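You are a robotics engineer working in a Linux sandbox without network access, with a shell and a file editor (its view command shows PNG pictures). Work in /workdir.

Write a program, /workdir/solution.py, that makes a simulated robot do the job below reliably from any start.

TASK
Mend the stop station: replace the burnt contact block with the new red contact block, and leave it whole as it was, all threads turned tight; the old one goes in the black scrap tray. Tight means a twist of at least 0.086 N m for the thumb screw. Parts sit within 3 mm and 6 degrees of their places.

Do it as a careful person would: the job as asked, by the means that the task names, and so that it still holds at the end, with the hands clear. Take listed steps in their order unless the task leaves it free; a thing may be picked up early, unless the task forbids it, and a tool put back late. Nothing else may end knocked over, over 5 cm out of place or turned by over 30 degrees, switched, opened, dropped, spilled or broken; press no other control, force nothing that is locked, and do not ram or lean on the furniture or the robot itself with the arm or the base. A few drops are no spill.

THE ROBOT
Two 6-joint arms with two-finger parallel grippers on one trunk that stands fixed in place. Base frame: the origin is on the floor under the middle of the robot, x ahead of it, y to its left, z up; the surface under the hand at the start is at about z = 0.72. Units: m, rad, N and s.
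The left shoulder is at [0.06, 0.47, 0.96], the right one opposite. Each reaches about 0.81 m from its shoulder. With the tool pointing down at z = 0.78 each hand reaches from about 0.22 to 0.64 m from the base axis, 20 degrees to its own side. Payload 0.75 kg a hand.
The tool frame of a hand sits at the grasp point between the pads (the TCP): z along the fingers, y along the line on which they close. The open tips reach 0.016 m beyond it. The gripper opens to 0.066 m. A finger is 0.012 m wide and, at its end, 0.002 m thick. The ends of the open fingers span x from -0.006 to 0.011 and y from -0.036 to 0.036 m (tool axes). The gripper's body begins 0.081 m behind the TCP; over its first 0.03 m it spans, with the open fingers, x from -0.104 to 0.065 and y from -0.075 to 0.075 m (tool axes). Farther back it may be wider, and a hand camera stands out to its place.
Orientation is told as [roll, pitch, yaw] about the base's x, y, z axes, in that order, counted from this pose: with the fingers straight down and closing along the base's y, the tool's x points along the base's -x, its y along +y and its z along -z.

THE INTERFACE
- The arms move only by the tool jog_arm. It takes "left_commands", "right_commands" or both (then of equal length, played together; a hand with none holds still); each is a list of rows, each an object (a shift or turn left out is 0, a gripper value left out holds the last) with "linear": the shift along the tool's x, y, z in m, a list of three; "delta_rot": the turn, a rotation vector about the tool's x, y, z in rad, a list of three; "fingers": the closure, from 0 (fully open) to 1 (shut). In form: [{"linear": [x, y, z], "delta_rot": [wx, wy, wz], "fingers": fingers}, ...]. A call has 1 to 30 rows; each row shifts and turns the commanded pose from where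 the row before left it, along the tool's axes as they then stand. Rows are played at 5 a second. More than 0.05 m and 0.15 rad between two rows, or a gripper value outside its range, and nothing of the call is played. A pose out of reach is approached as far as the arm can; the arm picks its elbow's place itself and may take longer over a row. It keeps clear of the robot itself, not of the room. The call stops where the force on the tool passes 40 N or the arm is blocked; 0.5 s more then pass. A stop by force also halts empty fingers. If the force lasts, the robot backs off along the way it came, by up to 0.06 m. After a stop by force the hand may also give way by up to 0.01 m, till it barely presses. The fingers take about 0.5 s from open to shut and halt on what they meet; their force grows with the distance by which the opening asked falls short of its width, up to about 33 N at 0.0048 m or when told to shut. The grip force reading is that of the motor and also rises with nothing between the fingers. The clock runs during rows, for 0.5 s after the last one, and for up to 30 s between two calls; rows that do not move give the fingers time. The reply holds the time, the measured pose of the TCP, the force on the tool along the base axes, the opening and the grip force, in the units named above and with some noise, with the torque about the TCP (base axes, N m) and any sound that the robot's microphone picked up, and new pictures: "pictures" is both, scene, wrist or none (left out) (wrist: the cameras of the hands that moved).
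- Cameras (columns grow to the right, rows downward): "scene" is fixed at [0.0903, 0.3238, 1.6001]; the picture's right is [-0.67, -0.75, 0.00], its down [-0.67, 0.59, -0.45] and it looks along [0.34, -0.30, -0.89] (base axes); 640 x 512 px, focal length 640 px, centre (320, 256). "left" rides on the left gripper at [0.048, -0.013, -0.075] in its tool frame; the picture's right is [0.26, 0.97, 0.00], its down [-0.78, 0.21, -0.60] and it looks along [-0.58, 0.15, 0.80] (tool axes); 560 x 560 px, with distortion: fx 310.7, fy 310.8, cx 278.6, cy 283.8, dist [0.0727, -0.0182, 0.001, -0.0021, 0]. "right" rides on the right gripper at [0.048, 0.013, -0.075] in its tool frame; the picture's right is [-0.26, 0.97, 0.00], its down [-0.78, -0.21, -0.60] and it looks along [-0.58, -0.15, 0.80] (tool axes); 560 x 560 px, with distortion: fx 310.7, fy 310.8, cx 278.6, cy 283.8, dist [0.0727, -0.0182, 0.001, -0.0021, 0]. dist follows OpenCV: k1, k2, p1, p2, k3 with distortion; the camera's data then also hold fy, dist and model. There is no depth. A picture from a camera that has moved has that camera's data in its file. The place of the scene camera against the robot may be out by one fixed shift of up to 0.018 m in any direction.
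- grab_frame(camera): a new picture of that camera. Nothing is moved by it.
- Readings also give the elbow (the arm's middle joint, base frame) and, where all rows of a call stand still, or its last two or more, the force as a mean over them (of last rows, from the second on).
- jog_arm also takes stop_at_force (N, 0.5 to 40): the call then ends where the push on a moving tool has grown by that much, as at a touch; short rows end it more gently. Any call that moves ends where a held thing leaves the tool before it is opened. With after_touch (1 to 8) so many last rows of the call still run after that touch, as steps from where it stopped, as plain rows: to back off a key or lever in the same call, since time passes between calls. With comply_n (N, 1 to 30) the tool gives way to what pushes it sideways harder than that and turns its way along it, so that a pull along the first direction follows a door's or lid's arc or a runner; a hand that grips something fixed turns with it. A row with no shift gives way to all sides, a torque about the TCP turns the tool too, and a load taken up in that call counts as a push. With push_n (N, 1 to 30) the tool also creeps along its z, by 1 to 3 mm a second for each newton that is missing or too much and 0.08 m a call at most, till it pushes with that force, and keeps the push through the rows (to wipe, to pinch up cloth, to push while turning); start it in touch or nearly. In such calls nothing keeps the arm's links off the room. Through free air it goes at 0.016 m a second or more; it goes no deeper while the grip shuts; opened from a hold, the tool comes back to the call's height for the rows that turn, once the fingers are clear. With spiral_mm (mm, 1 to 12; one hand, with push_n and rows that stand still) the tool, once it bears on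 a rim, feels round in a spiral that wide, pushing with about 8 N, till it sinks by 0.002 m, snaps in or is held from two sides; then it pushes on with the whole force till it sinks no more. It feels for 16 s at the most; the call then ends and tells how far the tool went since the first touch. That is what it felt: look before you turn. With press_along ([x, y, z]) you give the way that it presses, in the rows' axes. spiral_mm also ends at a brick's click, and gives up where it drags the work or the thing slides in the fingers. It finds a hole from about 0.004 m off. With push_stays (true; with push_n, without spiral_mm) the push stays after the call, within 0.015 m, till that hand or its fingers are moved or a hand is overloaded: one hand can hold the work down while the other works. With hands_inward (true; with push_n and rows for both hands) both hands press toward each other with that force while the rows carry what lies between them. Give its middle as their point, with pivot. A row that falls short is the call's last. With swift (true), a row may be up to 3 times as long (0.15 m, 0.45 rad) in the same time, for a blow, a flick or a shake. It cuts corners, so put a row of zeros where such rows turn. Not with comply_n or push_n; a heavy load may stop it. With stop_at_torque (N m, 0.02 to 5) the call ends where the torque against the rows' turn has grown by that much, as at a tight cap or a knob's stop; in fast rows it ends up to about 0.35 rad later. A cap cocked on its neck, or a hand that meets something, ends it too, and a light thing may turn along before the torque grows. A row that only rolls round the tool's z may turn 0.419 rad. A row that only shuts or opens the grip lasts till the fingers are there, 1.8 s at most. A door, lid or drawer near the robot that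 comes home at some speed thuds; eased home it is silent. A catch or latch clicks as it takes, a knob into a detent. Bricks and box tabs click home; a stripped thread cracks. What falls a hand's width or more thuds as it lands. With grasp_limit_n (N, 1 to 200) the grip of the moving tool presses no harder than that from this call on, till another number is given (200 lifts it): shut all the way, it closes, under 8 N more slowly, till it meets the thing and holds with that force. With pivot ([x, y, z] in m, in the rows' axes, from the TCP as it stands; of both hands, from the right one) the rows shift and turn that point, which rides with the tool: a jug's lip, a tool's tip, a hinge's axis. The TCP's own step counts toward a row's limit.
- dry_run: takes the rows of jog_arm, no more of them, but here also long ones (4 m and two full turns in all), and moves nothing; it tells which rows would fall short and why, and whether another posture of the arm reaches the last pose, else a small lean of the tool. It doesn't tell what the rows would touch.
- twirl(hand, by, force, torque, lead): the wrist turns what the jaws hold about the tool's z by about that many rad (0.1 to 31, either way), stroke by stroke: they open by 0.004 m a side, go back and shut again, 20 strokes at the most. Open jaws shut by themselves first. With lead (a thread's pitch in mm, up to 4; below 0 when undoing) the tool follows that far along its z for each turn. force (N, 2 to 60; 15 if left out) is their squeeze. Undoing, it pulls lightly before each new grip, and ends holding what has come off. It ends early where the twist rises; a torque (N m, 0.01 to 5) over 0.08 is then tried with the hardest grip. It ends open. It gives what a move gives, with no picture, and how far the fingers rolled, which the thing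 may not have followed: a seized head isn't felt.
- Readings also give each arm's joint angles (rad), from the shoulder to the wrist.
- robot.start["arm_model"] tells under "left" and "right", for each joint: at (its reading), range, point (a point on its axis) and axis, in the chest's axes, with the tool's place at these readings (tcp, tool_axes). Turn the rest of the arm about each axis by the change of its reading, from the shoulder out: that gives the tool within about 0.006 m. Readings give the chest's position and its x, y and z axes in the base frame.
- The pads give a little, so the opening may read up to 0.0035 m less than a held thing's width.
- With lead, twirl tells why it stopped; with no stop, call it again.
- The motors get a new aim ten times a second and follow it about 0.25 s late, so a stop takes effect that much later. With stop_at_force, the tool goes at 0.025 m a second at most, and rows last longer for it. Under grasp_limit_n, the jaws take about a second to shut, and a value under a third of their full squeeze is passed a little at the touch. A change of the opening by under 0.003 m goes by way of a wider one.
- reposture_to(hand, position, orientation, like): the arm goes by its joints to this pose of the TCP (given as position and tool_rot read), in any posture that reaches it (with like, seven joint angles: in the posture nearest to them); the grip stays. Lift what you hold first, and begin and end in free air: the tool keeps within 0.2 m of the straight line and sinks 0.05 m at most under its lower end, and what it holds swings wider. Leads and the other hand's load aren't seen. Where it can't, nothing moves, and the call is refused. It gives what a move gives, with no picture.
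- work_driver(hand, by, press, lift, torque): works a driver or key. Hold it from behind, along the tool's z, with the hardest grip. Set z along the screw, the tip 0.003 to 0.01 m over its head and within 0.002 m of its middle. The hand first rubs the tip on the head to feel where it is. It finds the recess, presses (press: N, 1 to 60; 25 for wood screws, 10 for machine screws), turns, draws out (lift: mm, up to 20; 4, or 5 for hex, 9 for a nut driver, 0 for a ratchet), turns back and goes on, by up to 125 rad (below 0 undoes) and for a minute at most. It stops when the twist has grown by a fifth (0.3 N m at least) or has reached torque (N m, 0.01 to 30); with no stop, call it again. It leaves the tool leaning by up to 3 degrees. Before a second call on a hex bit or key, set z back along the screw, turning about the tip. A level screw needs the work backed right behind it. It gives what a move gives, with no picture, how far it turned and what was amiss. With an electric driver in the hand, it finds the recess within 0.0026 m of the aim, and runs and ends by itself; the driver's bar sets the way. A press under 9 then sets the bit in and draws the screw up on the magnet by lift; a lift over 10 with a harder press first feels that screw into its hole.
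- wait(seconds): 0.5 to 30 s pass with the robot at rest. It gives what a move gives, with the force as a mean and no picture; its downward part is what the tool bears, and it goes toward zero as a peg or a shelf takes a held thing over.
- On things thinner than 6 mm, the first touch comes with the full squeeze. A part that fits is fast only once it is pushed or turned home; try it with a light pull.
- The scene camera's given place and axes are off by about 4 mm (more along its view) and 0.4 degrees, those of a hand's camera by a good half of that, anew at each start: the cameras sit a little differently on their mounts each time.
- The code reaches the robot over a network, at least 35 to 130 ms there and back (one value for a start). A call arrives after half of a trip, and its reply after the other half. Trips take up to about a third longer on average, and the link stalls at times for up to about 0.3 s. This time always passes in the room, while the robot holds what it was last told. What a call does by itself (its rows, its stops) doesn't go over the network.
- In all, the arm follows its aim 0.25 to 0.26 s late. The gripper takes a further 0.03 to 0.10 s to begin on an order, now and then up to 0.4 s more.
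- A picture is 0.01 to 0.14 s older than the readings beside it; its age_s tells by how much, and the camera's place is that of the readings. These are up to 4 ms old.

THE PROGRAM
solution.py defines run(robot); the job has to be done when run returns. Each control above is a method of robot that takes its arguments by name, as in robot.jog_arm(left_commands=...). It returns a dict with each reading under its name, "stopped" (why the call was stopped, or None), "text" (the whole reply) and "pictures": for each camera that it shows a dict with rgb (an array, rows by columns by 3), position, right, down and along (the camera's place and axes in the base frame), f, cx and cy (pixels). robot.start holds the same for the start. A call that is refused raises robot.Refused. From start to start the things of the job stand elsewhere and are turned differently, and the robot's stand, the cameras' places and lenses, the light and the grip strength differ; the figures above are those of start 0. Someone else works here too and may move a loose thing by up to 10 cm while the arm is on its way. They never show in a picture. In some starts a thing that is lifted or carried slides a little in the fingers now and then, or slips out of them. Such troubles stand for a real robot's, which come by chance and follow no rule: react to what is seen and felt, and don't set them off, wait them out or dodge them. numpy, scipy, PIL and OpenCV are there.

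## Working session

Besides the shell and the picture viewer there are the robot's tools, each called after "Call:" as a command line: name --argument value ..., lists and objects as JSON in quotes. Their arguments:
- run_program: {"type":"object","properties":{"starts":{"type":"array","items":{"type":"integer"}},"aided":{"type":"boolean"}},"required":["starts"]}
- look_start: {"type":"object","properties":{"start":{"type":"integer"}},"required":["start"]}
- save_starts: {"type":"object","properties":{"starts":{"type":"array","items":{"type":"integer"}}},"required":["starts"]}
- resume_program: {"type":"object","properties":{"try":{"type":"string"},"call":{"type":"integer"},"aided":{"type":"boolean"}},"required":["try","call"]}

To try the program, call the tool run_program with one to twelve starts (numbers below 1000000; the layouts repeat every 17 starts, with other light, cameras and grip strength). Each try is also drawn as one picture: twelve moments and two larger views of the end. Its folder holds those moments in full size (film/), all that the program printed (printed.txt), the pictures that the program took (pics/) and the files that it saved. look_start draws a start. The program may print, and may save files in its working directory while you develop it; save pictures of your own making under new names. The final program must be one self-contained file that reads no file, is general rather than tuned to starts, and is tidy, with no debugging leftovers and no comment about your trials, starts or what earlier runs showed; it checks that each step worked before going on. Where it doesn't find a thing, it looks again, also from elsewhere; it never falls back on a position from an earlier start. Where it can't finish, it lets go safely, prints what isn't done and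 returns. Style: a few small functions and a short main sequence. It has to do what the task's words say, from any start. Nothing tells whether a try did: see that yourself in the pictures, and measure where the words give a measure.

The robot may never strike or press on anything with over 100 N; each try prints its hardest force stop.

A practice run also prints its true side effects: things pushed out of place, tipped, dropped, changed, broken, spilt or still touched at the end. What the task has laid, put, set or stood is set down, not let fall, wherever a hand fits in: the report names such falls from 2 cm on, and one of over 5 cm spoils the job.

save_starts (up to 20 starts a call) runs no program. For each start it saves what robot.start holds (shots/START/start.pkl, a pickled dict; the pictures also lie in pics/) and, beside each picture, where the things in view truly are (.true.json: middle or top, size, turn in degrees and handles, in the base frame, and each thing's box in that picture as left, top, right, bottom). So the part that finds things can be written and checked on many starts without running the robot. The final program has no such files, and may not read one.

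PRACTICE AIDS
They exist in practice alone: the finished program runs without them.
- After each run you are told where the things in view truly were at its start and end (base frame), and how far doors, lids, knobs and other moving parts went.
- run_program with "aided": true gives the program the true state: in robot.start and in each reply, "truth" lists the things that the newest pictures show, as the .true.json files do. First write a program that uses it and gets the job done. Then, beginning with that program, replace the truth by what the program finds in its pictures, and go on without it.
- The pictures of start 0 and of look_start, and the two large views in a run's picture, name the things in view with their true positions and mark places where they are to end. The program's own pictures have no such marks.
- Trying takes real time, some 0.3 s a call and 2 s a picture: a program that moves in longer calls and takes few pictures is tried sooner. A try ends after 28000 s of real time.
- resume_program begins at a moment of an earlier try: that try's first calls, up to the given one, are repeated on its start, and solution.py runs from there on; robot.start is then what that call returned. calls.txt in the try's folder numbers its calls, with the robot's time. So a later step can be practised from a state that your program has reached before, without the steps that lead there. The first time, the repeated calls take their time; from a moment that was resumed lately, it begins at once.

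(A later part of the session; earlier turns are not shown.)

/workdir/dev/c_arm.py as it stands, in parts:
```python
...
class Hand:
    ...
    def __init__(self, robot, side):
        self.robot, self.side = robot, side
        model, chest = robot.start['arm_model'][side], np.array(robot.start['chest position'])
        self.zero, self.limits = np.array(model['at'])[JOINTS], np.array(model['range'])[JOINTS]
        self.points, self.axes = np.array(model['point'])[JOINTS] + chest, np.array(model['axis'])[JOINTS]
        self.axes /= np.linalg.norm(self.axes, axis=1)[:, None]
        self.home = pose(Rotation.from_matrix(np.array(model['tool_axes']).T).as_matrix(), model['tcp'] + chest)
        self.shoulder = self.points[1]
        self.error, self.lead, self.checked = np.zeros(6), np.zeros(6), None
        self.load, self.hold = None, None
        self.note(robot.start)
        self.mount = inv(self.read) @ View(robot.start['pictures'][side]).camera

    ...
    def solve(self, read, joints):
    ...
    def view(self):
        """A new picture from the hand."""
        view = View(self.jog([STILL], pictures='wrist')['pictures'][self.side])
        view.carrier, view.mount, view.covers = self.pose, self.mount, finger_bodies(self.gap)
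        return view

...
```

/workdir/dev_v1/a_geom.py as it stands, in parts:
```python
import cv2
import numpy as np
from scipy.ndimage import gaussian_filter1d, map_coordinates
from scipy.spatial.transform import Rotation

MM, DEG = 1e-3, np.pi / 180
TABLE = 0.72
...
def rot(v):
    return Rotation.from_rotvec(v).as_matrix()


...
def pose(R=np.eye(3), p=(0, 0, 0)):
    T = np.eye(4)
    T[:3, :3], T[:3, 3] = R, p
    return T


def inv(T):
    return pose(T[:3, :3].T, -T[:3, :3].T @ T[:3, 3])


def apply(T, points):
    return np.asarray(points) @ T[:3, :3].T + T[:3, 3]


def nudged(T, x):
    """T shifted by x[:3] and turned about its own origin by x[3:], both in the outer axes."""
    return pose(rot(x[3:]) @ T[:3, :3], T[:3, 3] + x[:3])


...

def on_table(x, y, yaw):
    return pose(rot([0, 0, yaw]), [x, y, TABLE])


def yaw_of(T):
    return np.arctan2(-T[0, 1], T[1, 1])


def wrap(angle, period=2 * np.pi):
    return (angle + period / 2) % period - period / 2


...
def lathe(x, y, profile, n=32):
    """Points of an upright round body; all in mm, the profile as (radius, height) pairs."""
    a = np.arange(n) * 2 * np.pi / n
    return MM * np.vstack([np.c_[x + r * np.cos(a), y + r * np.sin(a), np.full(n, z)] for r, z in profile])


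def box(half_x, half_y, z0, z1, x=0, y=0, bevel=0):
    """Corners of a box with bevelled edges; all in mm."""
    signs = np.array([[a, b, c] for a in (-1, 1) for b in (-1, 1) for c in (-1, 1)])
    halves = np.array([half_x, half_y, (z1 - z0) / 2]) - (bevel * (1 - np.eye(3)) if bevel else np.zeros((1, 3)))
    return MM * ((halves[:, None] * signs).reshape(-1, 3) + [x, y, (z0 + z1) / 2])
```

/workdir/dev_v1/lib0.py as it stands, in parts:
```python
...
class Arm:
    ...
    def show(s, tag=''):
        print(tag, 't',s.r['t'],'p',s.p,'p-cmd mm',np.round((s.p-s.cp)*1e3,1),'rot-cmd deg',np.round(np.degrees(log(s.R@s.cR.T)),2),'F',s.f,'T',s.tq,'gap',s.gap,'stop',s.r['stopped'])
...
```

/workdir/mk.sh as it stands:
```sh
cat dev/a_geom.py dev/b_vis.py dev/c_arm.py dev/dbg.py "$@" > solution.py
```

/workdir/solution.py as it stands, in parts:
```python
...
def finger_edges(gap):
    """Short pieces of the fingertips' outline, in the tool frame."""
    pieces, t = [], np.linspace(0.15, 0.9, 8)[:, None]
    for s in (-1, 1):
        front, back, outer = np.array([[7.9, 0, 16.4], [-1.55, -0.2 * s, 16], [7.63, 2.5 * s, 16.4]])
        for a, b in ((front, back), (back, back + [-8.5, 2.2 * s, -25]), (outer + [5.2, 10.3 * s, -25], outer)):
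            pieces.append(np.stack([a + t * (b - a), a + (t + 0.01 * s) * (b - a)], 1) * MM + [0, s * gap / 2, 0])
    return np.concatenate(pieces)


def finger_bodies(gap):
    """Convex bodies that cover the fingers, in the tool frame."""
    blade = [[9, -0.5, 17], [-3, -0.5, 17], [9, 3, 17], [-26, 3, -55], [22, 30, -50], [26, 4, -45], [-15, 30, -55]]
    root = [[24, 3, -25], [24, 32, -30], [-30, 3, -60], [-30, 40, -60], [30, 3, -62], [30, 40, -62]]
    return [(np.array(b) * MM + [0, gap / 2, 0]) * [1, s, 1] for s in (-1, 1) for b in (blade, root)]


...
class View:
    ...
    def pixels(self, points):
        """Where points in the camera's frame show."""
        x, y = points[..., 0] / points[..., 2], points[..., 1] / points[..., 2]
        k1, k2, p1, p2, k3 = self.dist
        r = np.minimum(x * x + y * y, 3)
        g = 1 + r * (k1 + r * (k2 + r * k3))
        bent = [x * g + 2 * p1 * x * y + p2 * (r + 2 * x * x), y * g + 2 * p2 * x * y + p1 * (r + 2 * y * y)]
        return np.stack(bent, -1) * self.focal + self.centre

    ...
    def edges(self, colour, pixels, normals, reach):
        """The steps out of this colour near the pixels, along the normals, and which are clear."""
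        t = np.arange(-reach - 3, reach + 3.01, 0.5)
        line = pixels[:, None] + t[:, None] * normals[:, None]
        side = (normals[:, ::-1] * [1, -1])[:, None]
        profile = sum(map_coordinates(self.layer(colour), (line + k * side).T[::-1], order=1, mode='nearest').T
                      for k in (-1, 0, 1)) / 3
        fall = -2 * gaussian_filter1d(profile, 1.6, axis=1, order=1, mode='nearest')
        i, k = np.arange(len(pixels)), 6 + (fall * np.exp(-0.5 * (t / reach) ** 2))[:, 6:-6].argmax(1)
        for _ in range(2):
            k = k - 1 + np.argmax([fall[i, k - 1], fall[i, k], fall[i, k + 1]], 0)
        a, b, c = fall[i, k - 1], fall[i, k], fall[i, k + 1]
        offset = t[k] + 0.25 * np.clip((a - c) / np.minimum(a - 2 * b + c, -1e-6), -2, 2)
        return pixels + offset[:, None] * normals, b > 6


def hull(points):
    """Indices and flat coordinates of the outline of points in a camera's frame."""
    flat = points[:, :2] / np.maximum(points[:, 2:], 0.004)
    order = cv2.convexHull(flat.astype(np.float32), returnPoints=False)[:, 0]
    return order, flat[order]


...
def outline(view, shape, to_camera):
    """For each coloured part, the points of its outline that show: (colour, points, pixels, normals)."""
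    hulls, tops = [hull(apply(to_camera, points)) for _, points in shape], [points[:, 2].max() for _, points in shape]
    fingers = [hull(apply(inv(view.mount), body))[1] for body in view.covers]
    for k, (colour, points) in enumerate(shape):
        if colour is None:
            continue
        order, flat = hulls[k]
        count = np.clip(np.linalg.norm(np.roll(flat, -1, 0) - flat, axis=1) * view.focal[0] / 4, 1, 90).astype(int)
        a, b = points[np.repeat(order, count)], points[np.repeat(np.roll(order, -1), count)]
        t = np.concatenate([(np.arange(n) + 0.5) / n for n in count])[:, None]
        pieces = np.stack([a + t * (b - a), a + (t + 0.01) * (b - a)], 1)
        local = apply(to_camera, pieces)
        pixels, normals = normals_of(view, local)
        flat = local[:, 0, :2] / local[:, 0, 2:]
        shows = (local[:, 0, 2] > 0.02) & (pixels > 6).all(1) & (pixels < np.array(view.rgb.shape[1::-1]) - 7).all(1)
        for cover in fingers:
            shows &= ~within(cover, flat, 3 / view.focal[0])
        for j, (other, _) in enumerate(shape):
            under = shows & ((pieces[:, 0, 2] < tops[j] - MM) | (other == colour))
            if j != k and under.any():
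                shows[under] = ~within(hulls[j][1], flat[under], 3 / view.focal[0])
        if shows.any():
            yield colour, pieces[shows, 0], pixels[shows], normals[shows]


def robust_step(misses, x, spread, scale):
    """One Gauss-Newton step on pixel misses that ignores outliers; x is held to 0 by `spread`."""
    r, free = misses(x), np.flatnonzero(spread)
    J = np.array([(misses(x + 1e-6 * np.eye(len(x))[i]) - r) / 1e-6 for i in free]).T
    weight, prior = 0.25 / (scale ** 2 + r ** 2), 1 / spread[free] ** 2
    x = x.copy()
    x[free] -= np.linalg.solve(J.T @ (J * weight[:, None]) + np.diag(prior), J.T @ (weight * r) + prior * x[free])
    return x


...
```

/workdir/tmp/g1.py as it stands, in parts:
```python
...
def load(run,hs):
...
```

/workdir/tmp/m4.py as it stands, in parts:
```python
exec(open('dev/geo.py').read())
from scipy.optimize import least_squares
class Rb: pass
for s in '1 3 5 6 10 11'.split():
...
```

View /workdir/tmp/m.png

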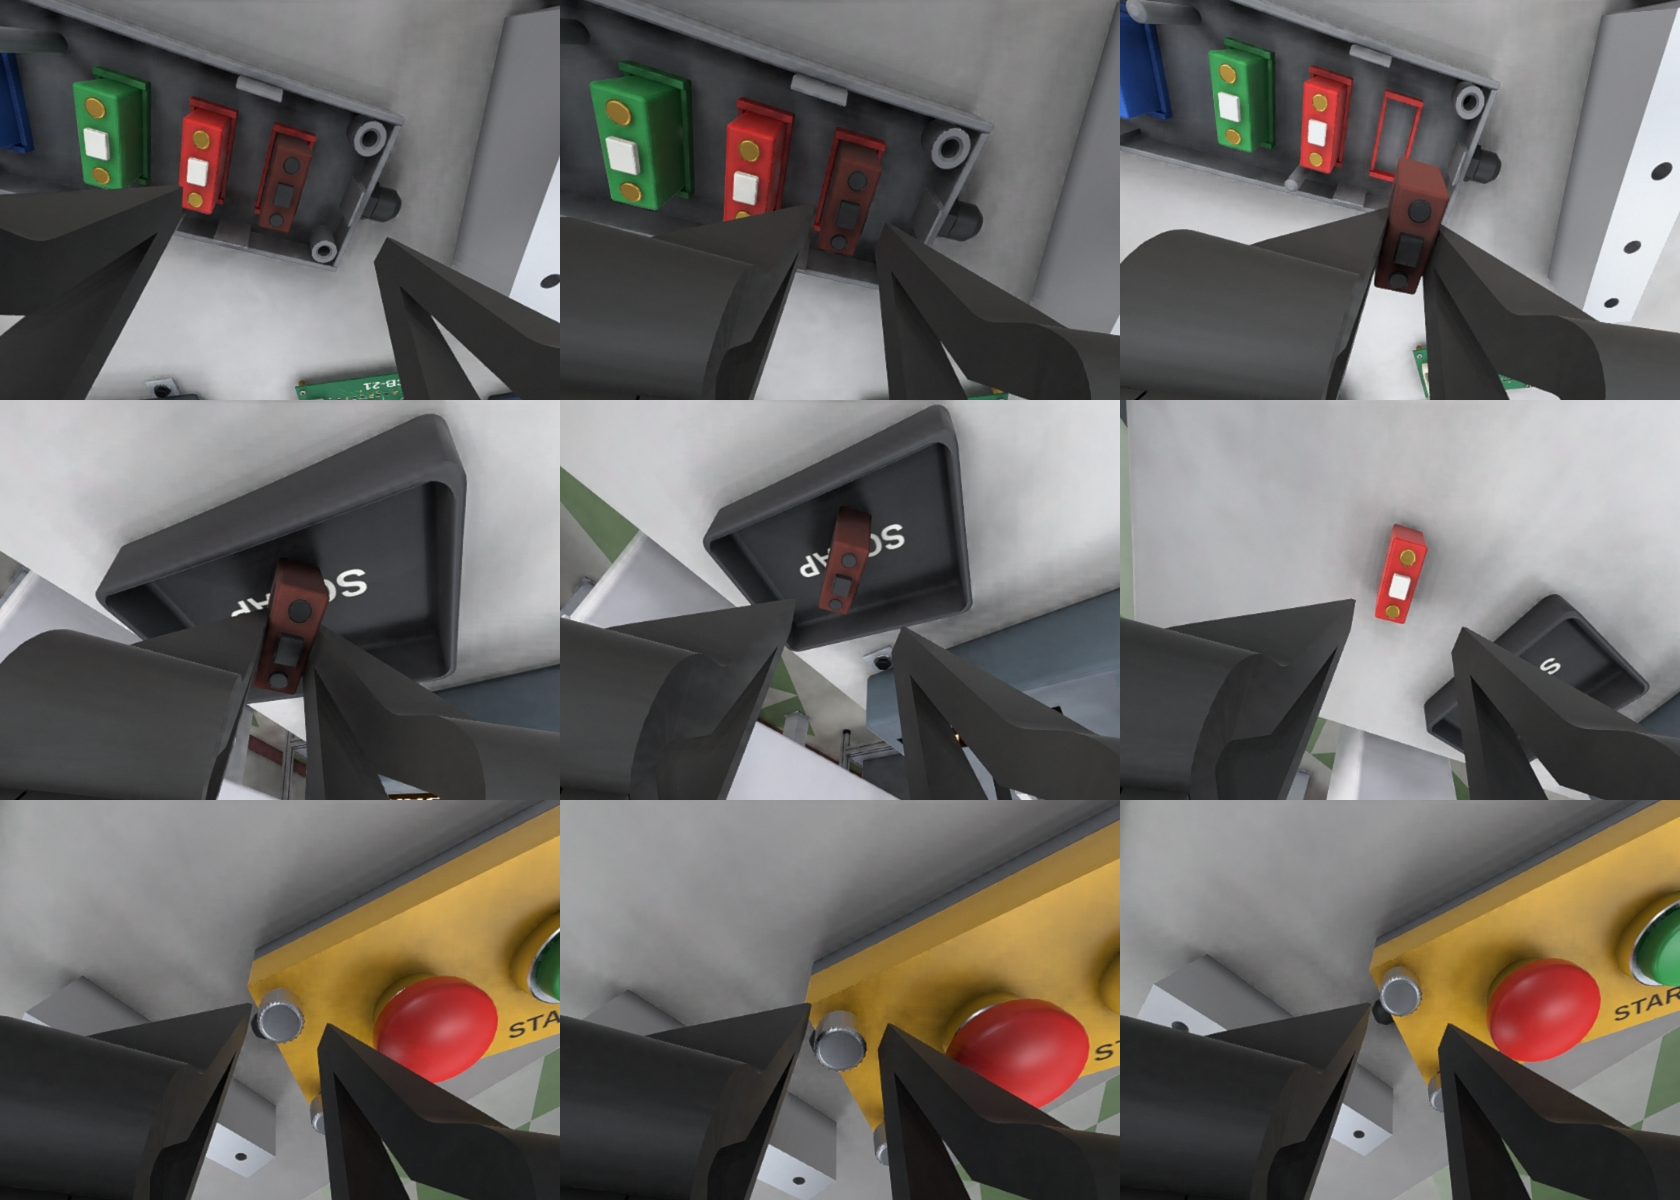

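```bash
cd /workdir && python - <<'E'
s=open('dev/a_geom.py').read()
s=s.replace("import cv2\nimport numpy as np\n","\"\"\"Mends the stop station: opens it, swaps the burnt contact block for the new one, and closes it again.\"\"\"\nimport cv2\nimport numpy as np\n")
s=s.replace("from scipy.spatial.transform","from scipy.optimize import least_squares\nfrom scipy.spatial.transform")
s=s.replace('''def on_table(x, y, yaw):
    return pose(rot([0, 0, yaw]), [x, y, TABLE])
''','''def turned(T, angle):
    return T @ pose(rot([0, 0, angle]))


def on_table(x, y, yaw):
    return pose(rot([0, 0, yaw]), [x, y, TABLE])
''')
open('dev/a_geom.py','w').write(s)
E
cat > dev/b_vis.py <<'E'
# ---------------------------------------------------------------- shapes of the things
# A shape is a list of convex parts (colour, points); a part without a colour only hides others.
# The station's parts share one frame: on the table under the middle of the lid, x toward the blue button.

SCREWS = [(-95, -26), (-95, 26), (95, 26), (95, -26)]
RED_SEATS, SEAT_FLOOR, SEAT_RIM = (-67, -33), 4, 11
BUTTON = [(12.2, 66.3), (12.2, 73.65), (11.3, 75.2)]
MUSHROOM = [(13.2, 66.6), (18.7, 73.7), (18.7, 81.4), (17.7, 82.4), (10.2, 86.2)]
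LID = ([('yellow', box(104.9, 35.9, 23.65, 57)), ('red', lathe(-50, 0, MUSHROOM)),
        ('green', lathe(0, 0, BUTTON)), ('blue', lathe(50, 0, BUTTON))]
       + [(None, lathe(x, y, [(8, 57), (8, 77)], 12)) for x, y in SCREWS])
PLATE = ([('white', box(81.85, 28.95, 34.4, 37.8))]
         + [('shade', lathe(x, 0, [(9, 37.8), (9, 40.1)])) for x in (-50, 0, 50)]
         + [(None, box(2.5, 13, 37.8, 48.5, x)) for x in (-25, 25)])
BOSSES = ([('white', lathe(x, y, [(6.2, 22.1)], 20)) for x, y in SCREWS]
          + [('shade', lathe(x, y, [(3, 21.3)], 16)) for x, y in SCREWS])
TRAY = [('dark', box(50, 37.5, 0, 24, bevel=2))]
BURNT = [('rust', box(6.9, 16.9, 0, 28, bevel=1.2))]


def block(colour, x=0, foot=0):
    return ([(colour, box(6.9, 16.9, foot, foot + 28, x, bevel=1.2)), ('white', box(4.05, 4.05, foot + 28, foot + 30, x))]
            + [('yellow', lathe(x, y, [(3.03, foot + 28.2)], 16)) for y in (-11.5, 11.5)])


def open_base(sound=(), hidden=()):
    """The base with sound red blocks in some seats, and blocks that only hide in others."""
    blocks = [('blue', 50), ('green', 2)] + [('red', x) for x in sound]
    seats = blocks[:2] + [('red', x) for x in RED_SEATS]
    return (BOSSES + [part for colour, x in blocks for part in block(colour, x, SEAT_FLOOR)]
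            + [(colour, box(9.2, 19.8, 4.5, 11.2, x)) for colour, x in seats]
            + [(None, box(7, 17, SEAT_FLOOR, 34, x)) for x in hidden]
            + [(None, lathe(x, y, [(3, 4), (3, 42)], 8)) for x, y in ((25, -23), (-25, 23))])


def finger_edges(gap):
    """Short pieces of the fingertips' outline, in the tool frame."""
    pieces, t = [], np.linspace(0.15, 0.9, 8)[:, None]
    for s in (-1, 1):
        front, back, outer = np.array([[7.9, 0, 16.4], [-1.55, -0.2 * s, 16], [7.63, 2.5 * s, 16.4]])
        for a, b in ((front, back), (back, back + [-8.5, 2.2 * s, -25]), (outer + [5.2, 10.3 * s, -25], outer)):
            pieces.append(np.stack([a + t * (b - a), a + (t + 0.01 * s) * (b - a)], 1) * MM + [0, s * gap / 2, 0])
    return np.concatenate(pieces)


def finger_bodies(gap):
    """Convex bodies that cover the fingers, in the tool frame."""
    blade = [[9, -0.5, 17], [-3, -0.5, 17], [9, 3, 17], [-26, 3, -55], [22, 30, -50], [26, 4, -45], [-15, 30, -55]]
    root = [[24, 3, -25], [24, 32, -30], [-30, 3, -60], [-30, 40, -60], [30, 3, -62], [30, 40, -62]]
    return [(np.array(b) * MM + [0, gap / 2, 0]) * [1, s, 1] for s in (-1, 1) for b in (blade, root)]


# ---------------------------------------------------------------- seeing

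HUES = {
    'yellow': lambda r, g, b: np.minimum(r - b, 1.5 * (g - b)),
    'red': lambda r, g, b: r - 1.4 * g,
    'rust': lambda r, g, b: 1.5 * np.minimum(r - g, 2 * (r - g) - 2 * abs(g - b)),
    'green': lambda r, g, b: np.minimum(g - r, 1.5 * (g - b)),
    'blue': lambda r, g, b: b - r,
}
GREYS = {
    'dark': lambda r, g, b: 130 - np.maximum(np.maximum(r, g), b),
    'white': lambda r, g, b: np.minimum(np.minimum(r, g), b),
    'shade': lambda r, g, b: 255 - np.minimum(np.minimum(r, g), b),
}


def hull(points):
    """Indices and flat coordinates of the outline of points in a camera's frame."""
    flat = points[:, :2] / np.maximum(points[:, 2:], 0.004)
    order = cv2.convexHull(flat.astype(np.float32), returnPoints=False)[:, 0]
    return order, flat[order]


def within(polygon, points, margin):
    side = np.roll(polygon, -1, 0) - polygon
    out = side[:, ::-1] * [1, -1] / (np.linalg.norm(side, axis=1)[:, None] + 1e-12)
    return (points @ out.T < (polygon * out).sum(1) + margin).all(-1)


class View:
    """A picture with its camera's pose, and the bodies (in the camera's frame) that cover a part of it."""

    def __init__(self, picture):
        self.rgb = picture['rgb'].astype(np.float32)
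        axes = np.column_stack([picture['right'], picture['down'], picture['along']])
        self.camera = pose(Rotation.from_matrix(axes).as_matrix(), picture['position'])
        self.focal = np.array([picture['f'], picture.get('fy', picture['f'])])
        self.centre = np.array([picture['cx'], picture['cy']])
        self.dist = np.array(picture.get('dist', np.zeros(5)), float)
        self.covers, self.layers = [], {}

    def layer(self, colour):
        """How strongly each pixel has this colour."""
        if colour not in self.layers:
            gain = np.sqrt(220 / (self.rgb.max(2) + 20)) if colour in HUES else 1     # evens out light and shade
            self.layers[colour] = np.maximum({**HUES, **GREYS}[colour](*np.moveaxis(self.rgb, 2, 0)), 0) * gain
        return self.layers[colour]

    def pixels(self, local):
        """Where points in the camera's frame show."""
        x, y = np.moveaxis(local[..., :2] / np.maximum(local[..., 2:], 0.004), -1, 0)
        k1, k2, p1, p2, k3 = self.dist
        r = np.minimum(x * x + y * y, 3)
        g = 1 + r * (k1 + r * (k2 + r * k3))
        bent = [x * g + 2 * p1 * x * y + p2 * (r + 2 * x * x), y * g + 2 * p2 * x * y + p1 * (r + 2 * y * y)]
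        return np.stack(bent, -1) * self.focal + self.centre

    def shows(self, local):
        """Which points in the camera's frame are in the picture and not covered."""
        pixels, flat = self.pixels(local), local[..., :2] / np.maximum(local[..., 2:], 0.004)
        shows = (local[..., 2] > 0.02) & (pixels > 6).all(-1) & (pixels < np.array(self.rgb.shape[1::-1]) - 7).all(-1)
        for body in self.covers:
            shows &= ~within(hull(body)[1], flat, 4 / self.focal[0])
        return shows

    def sample(self, image, points):
        """An image's values at a grid of points in the room, and which of them show."""
        local = apply(inv(self.camera), points)
        return cv2.remap(image, self.pixels(local).astype(np.float32), None, cv2.INTER_LINEAR), self.shows(local)

    def normals(self, pieces):
        pixels = self.pixels(pieces)
        along = pixels[:, 1] - pixels[:, 0]
        return pixels[:, 0], along[:, ::-1] * [1, -1] / (np.linalg.norm(along, axis=1)[:, None] + 1e-12)

    def edges(self, colour, pixels, normals, reach):
        """The steps out of this colour near the pixels, along the normals, and which are clear."""
        t = np.arange(-reach - 3, reach + 3.01, 0.5)
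        line = pixels[:, None] + t[:, None] * normals[:, None]
        side = (normals[:, ::-1] * [1, -1])[:, None]
        profile = sum(map_coordinates(self.layer(colour), (line + k * side).T[::-1], order=1, mode='nearest').T
                      for k in (-1, 0, 1)) / 3
        fall = -2 * gaussian_filter1d(profile, 1.6, axis=1, order=1, mode='nearest')
        i, k = np.arange(len(pixels)), 6 + (fall * np.exp(-0.5 * (t / reach) ** 2))[:, 6:-6].argmax(1)
        for _ in range(2):
            k = k - 1 + np.argmax([fall[i, k - 1], fall[i, k], fall[i, k + 1]], 0)
        a, b, c = fall[i, k - 1], fall[i, k], fall[i, k + 1]
        offset = t[k] + 0.25 * np.clip((a - c) / np.minimum(a - 2 * b + c, -1e-6), -2, 2)
        return pixels + offset[:, None] * normals, b > 5


def outline(view, shape, to_camera):
    """For each coloured part, the points of its outline that show: (colour, points, pixels, normals)."""
    hulls, tops = [hull(apply(to_camera, points)) for _, points in shape], [points[:, 2].max() for _, points in shape]
    for k, (colour, points) in enumerate(shape):
        if colour is None:
            continue
        order, flat = hulls[k]
        count = np.clip(np.linalg.norm(np.roll(flat, -1, 0) - flat, axis=1) * view.focal[0] / 4, 1, 90).astype(int)
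        a, b = points[np.repeat(order, count)], points[np.repeat(np.roll(order, -1), count)]
        t = np.concatenate([(np.arange(n) + 0.5) / n for n in count])[:, None]
        pieces = np.stack([a + t * (b - a), a + (t + 0.01) * (b - a)], 1)
        local = apply(to_camera, pieces)
        shows, flat = view.shows(local[:, 0]), local[:, 0, :2] / local[:, 0, 2:]
        for j, (other, _) in enumerate(shape):
            under = shows & ((pieces[:, 0, 2] < tops[j] - MM) | (other == colour))
            if j != k and under.any():
                shows[under] = ~within(hulls[j][1], flat[under], 3 / view.focal[0])
        if shows.any():
            yield colour, pieces[shows, 0], *view.normals(local[shows])


def robust_step(misses, x, spread, scale):
    """One Gauss-Newton step on pixel misses that ignores outliers; x is held to 0 by `spread`."""
    r = misses(x)
    J = np.array([(misses(x + step) - r) / 1e-6 for step in 1e-6 * np.eye(len(x))]).T
    weight, prior = 0.25 / (scale ** 2 + r ** 2), 1 / spread ** 2
    return x - np.linalg.solve(J.T @ (J * weight[:, None]) + np.diag(prior), J.T @ (weight * r) + prior * x)


def fit(view, shape, place, spread, reach=16):
    """Fits a shape's outline to the picture, within `spread` of a place. Gives the share that matches, and the pose."""
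    x, to_camera = np.zeros(6), inv(view.camera)
    while reach > 1.9:
        found = [(points, normals, *view.edges(colour, pixels, normals, round(reach)), np.full(len(points), len(points)))
                 for colour, points, pixels, normals in outline(view, shape, to_camera @ nudged(place, x))]
        if sum(part[3].sum() for part in found) < 12:
            return 0, place
        points, normals, targets, clear, sizes = map(np.concatenate, zip(*found))

        def misses(x):
            return ((view.pixels(apply(to_camera @ nudged(place, x), points)) - targets) * normals).sum(1) * clear

        for _ in range(3):
            x = robust_step(misses, x, spread, max(0.5, reach / 4))
        reach *= 0.75
    return np.average(clear & (abs(misses(x)) < 1), weights=sizes ** -0.5), nudged(place, x)


def refit(view, shape, place, spread):
    """Like fit, but where the match is poor it also starts from places round about."""
    best = fit(view, shape, place, spread)
    for a in np.arange(6) * np.pi / 3:
        if best[0] < 0.68:
            other = fit(view, shape, nudged(place, 6 * MM * np.r_[np.cos(a), np.sin(a), 0, 0, 0, 0]), spread)
            best = other if other[0] > best[0] + 0.03 else best
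    return best


def true_mount(view, mount, gap):
    """The share of the fingertips' outline that matches, and the camera's place on the hand that they tell."""
    pieces, x = finger_edges(gap), np.zeros(3)
    for reach in (18, 14, 12, 9, 6, 4, 3):
        pixels, normals = view.normals(apply(inv(mount), pieces - x))
        targets, clear = view.edges('dark', pixels, -normals, reach)

        def misses(x):
            return ((view.pixels(apply(inv(mount), pieces[:, 0] - x)) - targets) * normals).sum(1) * clear

        for _ in range(3):
            x = robust_step(misses, x, np.full(3, 4 * MM), reach / 6)
    return np.mean(clear & (abs(misses(x)) < 0.7)), pose(p=x) @ mount


def stamp(flat):
    """A convex figure (corners in cells) as a mask centred on the cell (0, 0)."""
    k = int(abs(flat).max()) + 4
    mask = np.zeros((2 * k + 1, 2 * k + 1), np.uint8)
    return cv2.fillConvexPoly(mask, cv2.convexHull(np.round((flat + k) * 16).astype(np.int32)), 1, shift=4)


def search(view, shape, middle, radius, turns, allowed):
    """The few level poses, within `radius` of a point, at which the shape's top faces stand out best."""
    span = max(np.linalg.norm(points[:, :2], axis=1).max() for _, points in shape)
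    cell = 2 * MM if span < 0.05 else 3.5 * MM
    parts = [(colour, points) for colour, points in shape if colour and np.ptp(points[:, 0]) > 3.5 * cell]
    steps = np.arange(-radius - span - 5 * cell, radius + span + 5 * cell, cell)
    grid = np.dstack(np.meshgrid(steps, steps, [0.0])) + middle
    maps = [view.sample(view.layer(colour), grid + [0, 0, points[:, 2].max()]) for colour, points in parts]
    scores = np.zeros((len(turns), *grid.shape[:2]), np.float32)
    for score, turn in zip(scores, turns):
        for (_, points), (values, shows) in zip(parts, maps):
            flat = (points @ rot([0, 0, turn]).T)[:, :2] / cell
            shift = np.round(flat.mean(0)).astype(int)
            inside = stamp(flat - shift)
            ring = cv2.dilate(inside, np.ones((5, 5), np.uint8)) - inside
            (a, seen_a), (b, seen_b) = ([cv2.filter2D(np.float32(image), -1, mask / mask.sum()) for image in (values * shows, shows)]
                                        for mask in (inside, ring))
            contrast = np.tanh((a / (seen_a + 0.01) - b / (seen_b + 0.01)) / 70) * np.minimum(seen_a, seen_b)
            score += np.roll(contrast, -shift[::-1], (0, 1)) / len(parts)
    best = scores.max(0) * (np.linalg.norm(grid - middle, axis=2) < radius) * allowed(grid)
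    for _ in range(3):
        i = np.unravel_index(best.argmax(), best.shape)
        if best[i] > 0.2:
            yield pose(rot([0, 0, turns[scores[:, i[0], i[1]].argmax()]]), grid[i])
        best[np.linalg.norm(grid - grid[i], axis=2) < 0.02] = 0

E
cat > dev/geo.py <<'E'
import pickle,sys,time
for f in('a_geom','b_vis','c_arm'): exec(open(f'/workdir/dev/{f}.py').read())
np.set_printoptions(precision=4, suppress=True, linewidth=220)
def draw(v,shape,place,sc=2,im=None):
    if im is None: im=bgr(v,sc)
    for c,p,px,n in outline(v,shape,inv(v.camera)@place):
        for q in px: cv2.circle(im,tuple(np.round((q+.5)*sc-.5).astype(int)),1 if sc>1 else 0,(255,0,255),-1)
    return im
def tile(ims,n,out):
    h=max(i.shape[0] for i in ims); w=max(i.shape[1] for i in ims); ims=[cv2.copyMakeBorder(i,0,h-i.shape[0],0,w-i.shape[1],0) for i in ims]
    while len(ims)%n: ims.append(ims[0]*0)
    cv2.imwrite(out,np.vstack([np.hstack(ims[i:i+n]) for i in range(0,len(ims),n)]))
def logs(run):
    out=[]
    for l in pickle.load(open(f'/workdir/runs/{run}/log.pkl','rb')):
        pic=dict(l['pic'])
        if isinstance(pic['rgb'],bytes): pic['rgb']=cv2.imdecode(np.frombuffer(pic['rgb'],np.uint8),1)
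        v=View(pic); v.tag,v.side,v.truth,v.t=l['tag'],l['side'],{t['name']:t for t in l['truth'] or []},l['t']; v.info=l
        if l['side']!='scene': v.camera=l['carrier']@l['mount']; v.gap=l['gap']; v.covers=[apply(inv(l['mount']),b) for b in finger_bodies(v.gap)]
        out.append(v)
    return out
def bgr(v,sc=1): return cv2.resize(v.rgb[...,::-1].astype(np.uint8),None,fx=sc,fy=sc,interpolation=cv2.INTER_AREA if sc<1 else cv2.INTER_CUBIC)
def tplace(t): c=t.get('centre') or t.get('top'); return on_table(c[0],c[1],t['yaw']*DEG)
E
cat > tmp/s2.py <<'E'
exec(open('dev/geo.py').read())
import json,glob
def truths(s):
    T={}
    for f in glob.glob(f'shots/{s}/pics/*.true.json'):
        j=json.load(open(f)); j=j if isinstance(j,list) else j.get('things',j)
        for t in j: T[t['name']]=t
    return T
def test(v,T,mid,rad,zs):
    line=''; S=tplace(T['stop station lid'])
    for name,shape,n,per in(('stop station lid',LID,36,360),('red contact block',block('red'),12,180),('black scrap tray',TRAY,12,180)):
        t0=time.time(); m=tplace(T[name])[:3,3]+[.03,.04,0] if mid is None else mid
        al=(lambda g:True) if shape is LID else (lambda g:(abs(apply(inv(S),g)[...,:2])>[.11,.04]).any(-1))
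        C=[fit(v,shape,P,np.r_[8*MM,8*MM,zs,.5*DEG,.5*DEG,8*DEG],8) for P in search(v,shape,m,rad,np.arange(n)*per/n*DEG,al)]
        line+=' | %.1fs '%(time.time()-t0)+' '.join('%.2f%s'%(sh,'*' if np.linalg.norm(Q[:2,3]-tplace(T[name])[:2,3])<.025 and abs(wrap(np.degrees(yaw_of(Q))-T[name]['yaw'],per))<10 else ' ') for sh,Q in C).ljust(17)
    return line
if __name__=='__main__':
  for s in range(17): print('%2d'%s,test(View(pickle.load(open(f'shots/{s}/start.pkl','rb'))['pictures']['scene']),truths(s),np.array([.42,.06,TABLE]),.33,8*MM))
  for s in '1 3 5 6 10 11'.split():
    for v in logs('024_start'+s):
        if v.tag in('block','tray'): print(s,v.side[0],v.tag[0],test(v,truths(s),None,.16,2*MM))
E
OMP_NUM_THREADS=1 python tmp/s2.py
```

```text
 0  | 11.9s 1.00* 0.28  0.23  | 2.7s 0.89* 0.37  0.41  | 1.1s 0.92* 0.34  0.42 
 1  | 12.4s 1.00* 0.25  0.36  | 2.9s 1.00* 0.41  0.30  | 1.5s 0.92* 0.43  0.16 
 2  | 12.7s 1.00* 0.35  0.36  | 3.0s 1.00* 0.00  0.00  | 1.3s 0.88* 0.30  0.21 
 3  | 12.9s 1.00* 0.36  0.35  | 2.8s 0.97* 0.28  0.24  | 1.1s 0.91* 0.42  0.43 
 4  | 11.9s 1.00* 0.36  0.35  | 2.7s 1.00* 0.37  0.26  | 1.2s 0.28  0.27  0.59*
 5  | 12.2s 1.00* 0.36  0.24  | 2.7s 0.85* 0.40  0.25  | 1.2s 0.83* 0.33  0.39 
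 6  | 12.3s 1.00* 0.38  0.39  | 2.6s 0.94* 0.32  0.34  | 1.2s 0.97* 0.34  0.37 
 7  | 13.8s 1.00* 0.37  0.37  | 2.9s 0.97* 0.31  0.26  | 1.2s 1.00* 0.34  0.31 
 8  | 12.2s 1.00* 0.37  0.37  | 2.9s 0.97* 0.33  0.31  | 1.2s 0.98* 0.22  0.32 
 9  | 11.1s 1.00* 0.36  0.27  | 2.5s 0.91* 0.24  0.18  | 1.0s 0.80* 0.27  0.56 
10  | 12.4s 1.00* 0.31  0.27  | 2.4s 0.81* 0.10  0.00  | 1.1s 0.93* 0.26  0.43 
11  | 12.4s 0.94* 0.37  0.31  | 2.7s 0.73* 0.00  0.00  | 1.2s 0.43  0.66* 0.28 
12  | 13.8s 0.99* 0.38  0.35  | 2.8s 0.95* 0.30  0.38  | 1.1s 0.74* 0.23  0.50 
13  | 12.7s 1.00* 0.26  0.36  | 2.6s 0.94* 0.30  0.29  | 0.9s 0.35  0.75* 0.22 
14  | 11.7s 0.99* 0.36  0.36  | 2.5s 0.53* 0.18  0.00  | 1.0s 0.40  0.96* 0.27 
15  | 12.6s 1.00* 0.25  0.24  | 3.6s 0.93* 0.24  0.37  | 1.2s 0.89* 0.29  0.30 
16  | 14.1s 1.00* 0.37  0.24  | 3.1s 0.96* 0.31  0.32  | 1.2s 0.89* 0.14  0.35 
1 l b  | 4.5s 0.91* 0.21  0.57  | 0.8s 1.00* 0.00  0.00  | 0.3s 0.24             
1 l t  | 4.7s 0.88* 0.33  0.21  | 0.8s 0.94* 0.00  0.00  | 0.4s 0.42  0.97* 0.39 
1 r b  | 4.9s 0.96* 0.37  0.36  | 0.9s 0.98* 0.25  0.00  | 0.5s 0.49* 0.39  0.04 
1 r t  | 5.1s                   | 0.9s 0.17  0.00  0.00  | 0.6s 0.94* 0.49* 0.49*
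3 l b  | 4.4s 0.94* 0.36  0.27  | 0.8s 0.92* 0.00  0.00  | 0.4s 0.18  0.38  0.77*
3 l t  | 4.2s 0.92* 0.21  0.28  | 0.8s 0.15              | 0.4s 0.39  0.30  0.89*
3 r b  | 4.3s 0.90* 0.46* 0.18  | 0.8s 0.94* 0.00  0.00  | 0.4s 0.22  0.19  0.20 
3 r t  | 3.8s                   | 0.6s                   | 0.3s 0.94* 0.35  0.42 
5 l b  | 4.3s 0.84* 0.31  0.21  | 0.8s 0.99* 0.15  0.00  | 0.3s 0.50  0.00  0.60 
5 l t  | 3.3s                   | 0.7s 0.00  0.00  0.00  | 0.3s 0.69* 0.40  0.38 
5 r b  | 4.6s 0.96* 0.20  0.34  | 0.9s 0.97* 0.00  0.00  | 0.4s 0.32  0.61* 0.14 
5 r t  | 5.0s 1.00* 0.39  0.21  | 0.8s 0.79*             | 0.3s 0.92* 0.44* 0.12 
6 l b  | 4.6s 0.92* 0.33  0.22  | 0.9s 0.91* 0.00  0.00  | 0.4s 0.40  0.36  0.16 
6 l t  | 4.5s 0.97* 0.35        | 0.8s 0.82* 0.00  0.00  | 0.4s 0.37  0.40  0.97*
6 r b  | 4.2s 0.96* 0.36  0.25  | 0.8s 0.90* 0.00  0.00  | 0.4s 0.37  0.40  0.31 
6 r t  | 4.3s                   | 0.8s 0.96* 0.00  0.00  | 0.4s 0.38  0.42  0.16 
10 l b  | 4.2s 0.94* 0.24  0.22  | 0.8s 0.96* 0.00  0.00  | 0.5s 0.40  0.36  0.20 
10 l t  | 4.7s 0.94* 0.34  0.24  | 0.8s 0.93* 0.00  0.00  | 0.4s 0.15  0.30  0.26 
10 r b  | 4.6s 0.85* 0.28  0.17  | 0.8s 0.84* 0.00  0.00  | 0.4s 0.95* 0.39  0.18 
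10 r t  | 4.3s                   | 0.9s 0.00  0.00        | 0.5s 0.93* 0.39  0.48*
11 l b  | 4.7s 0.97* 0.24  0.22  | 0.8s 0.98* 0.00  0.00  | 0.4s 0.36  0.38  0.86*
11 l t  | 4.5s 0.90* 0.28  0.22  | 0.9s 0.97* 0.00  0.00  | 0.4s 0.38  0.13  0.89*
11 r b  | 4.2s 0.97* 0.22  0.29  | 0.8s 0.95* 0.00  0.00  | 0.4s 0.96* 0.32  0.38 
11 r t  | 4.1s                   | 0.8s 0.93* 0.00  0.00  | 0.4s 0.96* 0.41  0.42 
```

```bash
cd /workdir; ls; ls dev dev_v1 tmp runs; cat mk.sh; cat dev/a_geom.py
```

```text
dev
dev_v1
mk.sh
pics
runs
shots
solution.py
start0
tmp
dev:
a_geom.py
b_vis.py
c_arm.py
crop.py
dbg.py
e1.py
e10.py
e11.py
e12.py
e13.py
e14.py
e15.py
e16.py
e2.py
e20.py
e3.py
e4.py
e5.py
e6.py
e7.py
e8.py
e9.py
geo.py
kin0.py
lib0.py
mont.py
vis0.py

dev_v1:
a_geom.py
b_vis.py
c_arm.py
crop.py
dbg.py
e1.py
e10.py
e11.py
e12.py
e13.py
e14.py
e15.py
e16.py
e2.py
e3.py
e4.py
e5.py
e6.py
e7.py
e8.py
e9.py
geo.py
kin0.py
lib0.py
mont.py
vis0.py

runs:
002_start1
003_start0
004_start8
005_start1
005_start8
006_start0
007_start0
008_start0
009_start0
010_start0
011_start0
012_start0
013_start0
014_start0
015_start0
016_start0
017_start0
018_start0
019_start0
020_start0
021_start0
022_start0
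023_start0
024_start1
024_start10
024_start11
024_start3
024_start5
024_start6

tmp:
f1.py
f2.py
g1.py
k1.py
m.png
m1.py
m2.png
m2.py
m3.py
m4.py
ov.py
ov0.png
ov1.png
ov2.png
p1.py
p2.pkl
p2.py
p3.py
p4.py
p5.py
reach.py
reach2.py
s1.py
s2.py
t.py
cat dev/a_geom.py dev/b_vis.py dev/c_arm.py dev/dbg.py "$@" > solution.py
"""Mends the stop station: opens it, swaps the burnt contact block for the new one, and closes it again."""
import cv2
import numpy as np
from scipy.ndimage import gaussian_filter1d, map_coordinates
from scipy.optimize import least_squares
from scipy.spatial.transform import Rotation

MM, DEG = 1e-3, np.pi / 180
TABLE = 0.72
DOWN = np.diag([-1.0, 1.0, -1.0])


class Trouble(Exception):
    """A step that could not be done."""


# ---------------------------------------------------------------- geometry

def rot(v):
    return Rotation.from_rotvec(v).as_matrix()


def rotvec(R):
    return Rotation.from_matrix(R).as_rotvec()


def pose(R=np.eye(3), p=(0, 0, 0)):
    T = np.eye(4)
    T[:3, :3], T[:3, 3] = R, p
    return T


def inv(T):
    return pose(T[:3, :3].T, -T[:3, :3].T @ T[:3, 3])


def apply(T, points):
    return np.asarray(points) @ T[:3, :3].T + T[:3, 3]


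def nudged(T, x):
    """T shifted by x[:3] and turned about its own origin by x[3:], both in the outer axes."""
    return pose(rot(x[3:]) @ T[:3, :3], T[:3, 3] + x[:3])


def difference(A, B):
    """The nudge that takes B to A."""
    return np.r_[A[:3, 3] - B[:3, 3], rotvec(A[:3, :3] @ B[:3, :3].T)]


def raised(T, dz):
    return pose(T[:3, :3], T[:3, 3] + [0, 0, dz])


def turned(T, angle):
    return T @ pose(rot([0, 0, angle]))


def on_table(x, y, yaw):
    return pose(rot([0, 0, yaw]), [x, y, TABLE])


def yaw_of(T):
    return np.arctan2(-T[0, 1], T[1, 1])


def wrap(angle, period=2 * np.pi):
    return (angle + period / 2) % period - period / 2


def upright(p, yaw):
    """The tool at p, fingers straight down."""
    return pose(rot([0, 0, yaw]) @ DOWN, p)


def lathe(x, y, profile, n=32):
    """Points of an upright round body; all in mm, the profile as (radius, height) pairs."""
    a = np.arange(n) * 2 * np.pi / n
    return MM * np.vstack([np.c_[x + r * np.cos(a), y + r * np.sin(a), np.full(n, z)] for r, z in profile])


def box(half_x, half_y, z0, z1, x=0, y=0, bevel=0):
    """Corners of a box with bevelled edges; all in mm."""
    signs = np.array([[a, b, c] for a in (-1, 1) for b in (-1, 1) for c in (-1, 1)])
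    halves = np.array([half_x, half_y, (z1 - z0) / 2]) - (bevel * (1 - np.eye(3)) if bevel else np.zeros((1, 3)))
    return MM * ((halves[:, None] * signs).reshape(-1, 3) + [x, y, (z0 + z1) / 2])
```

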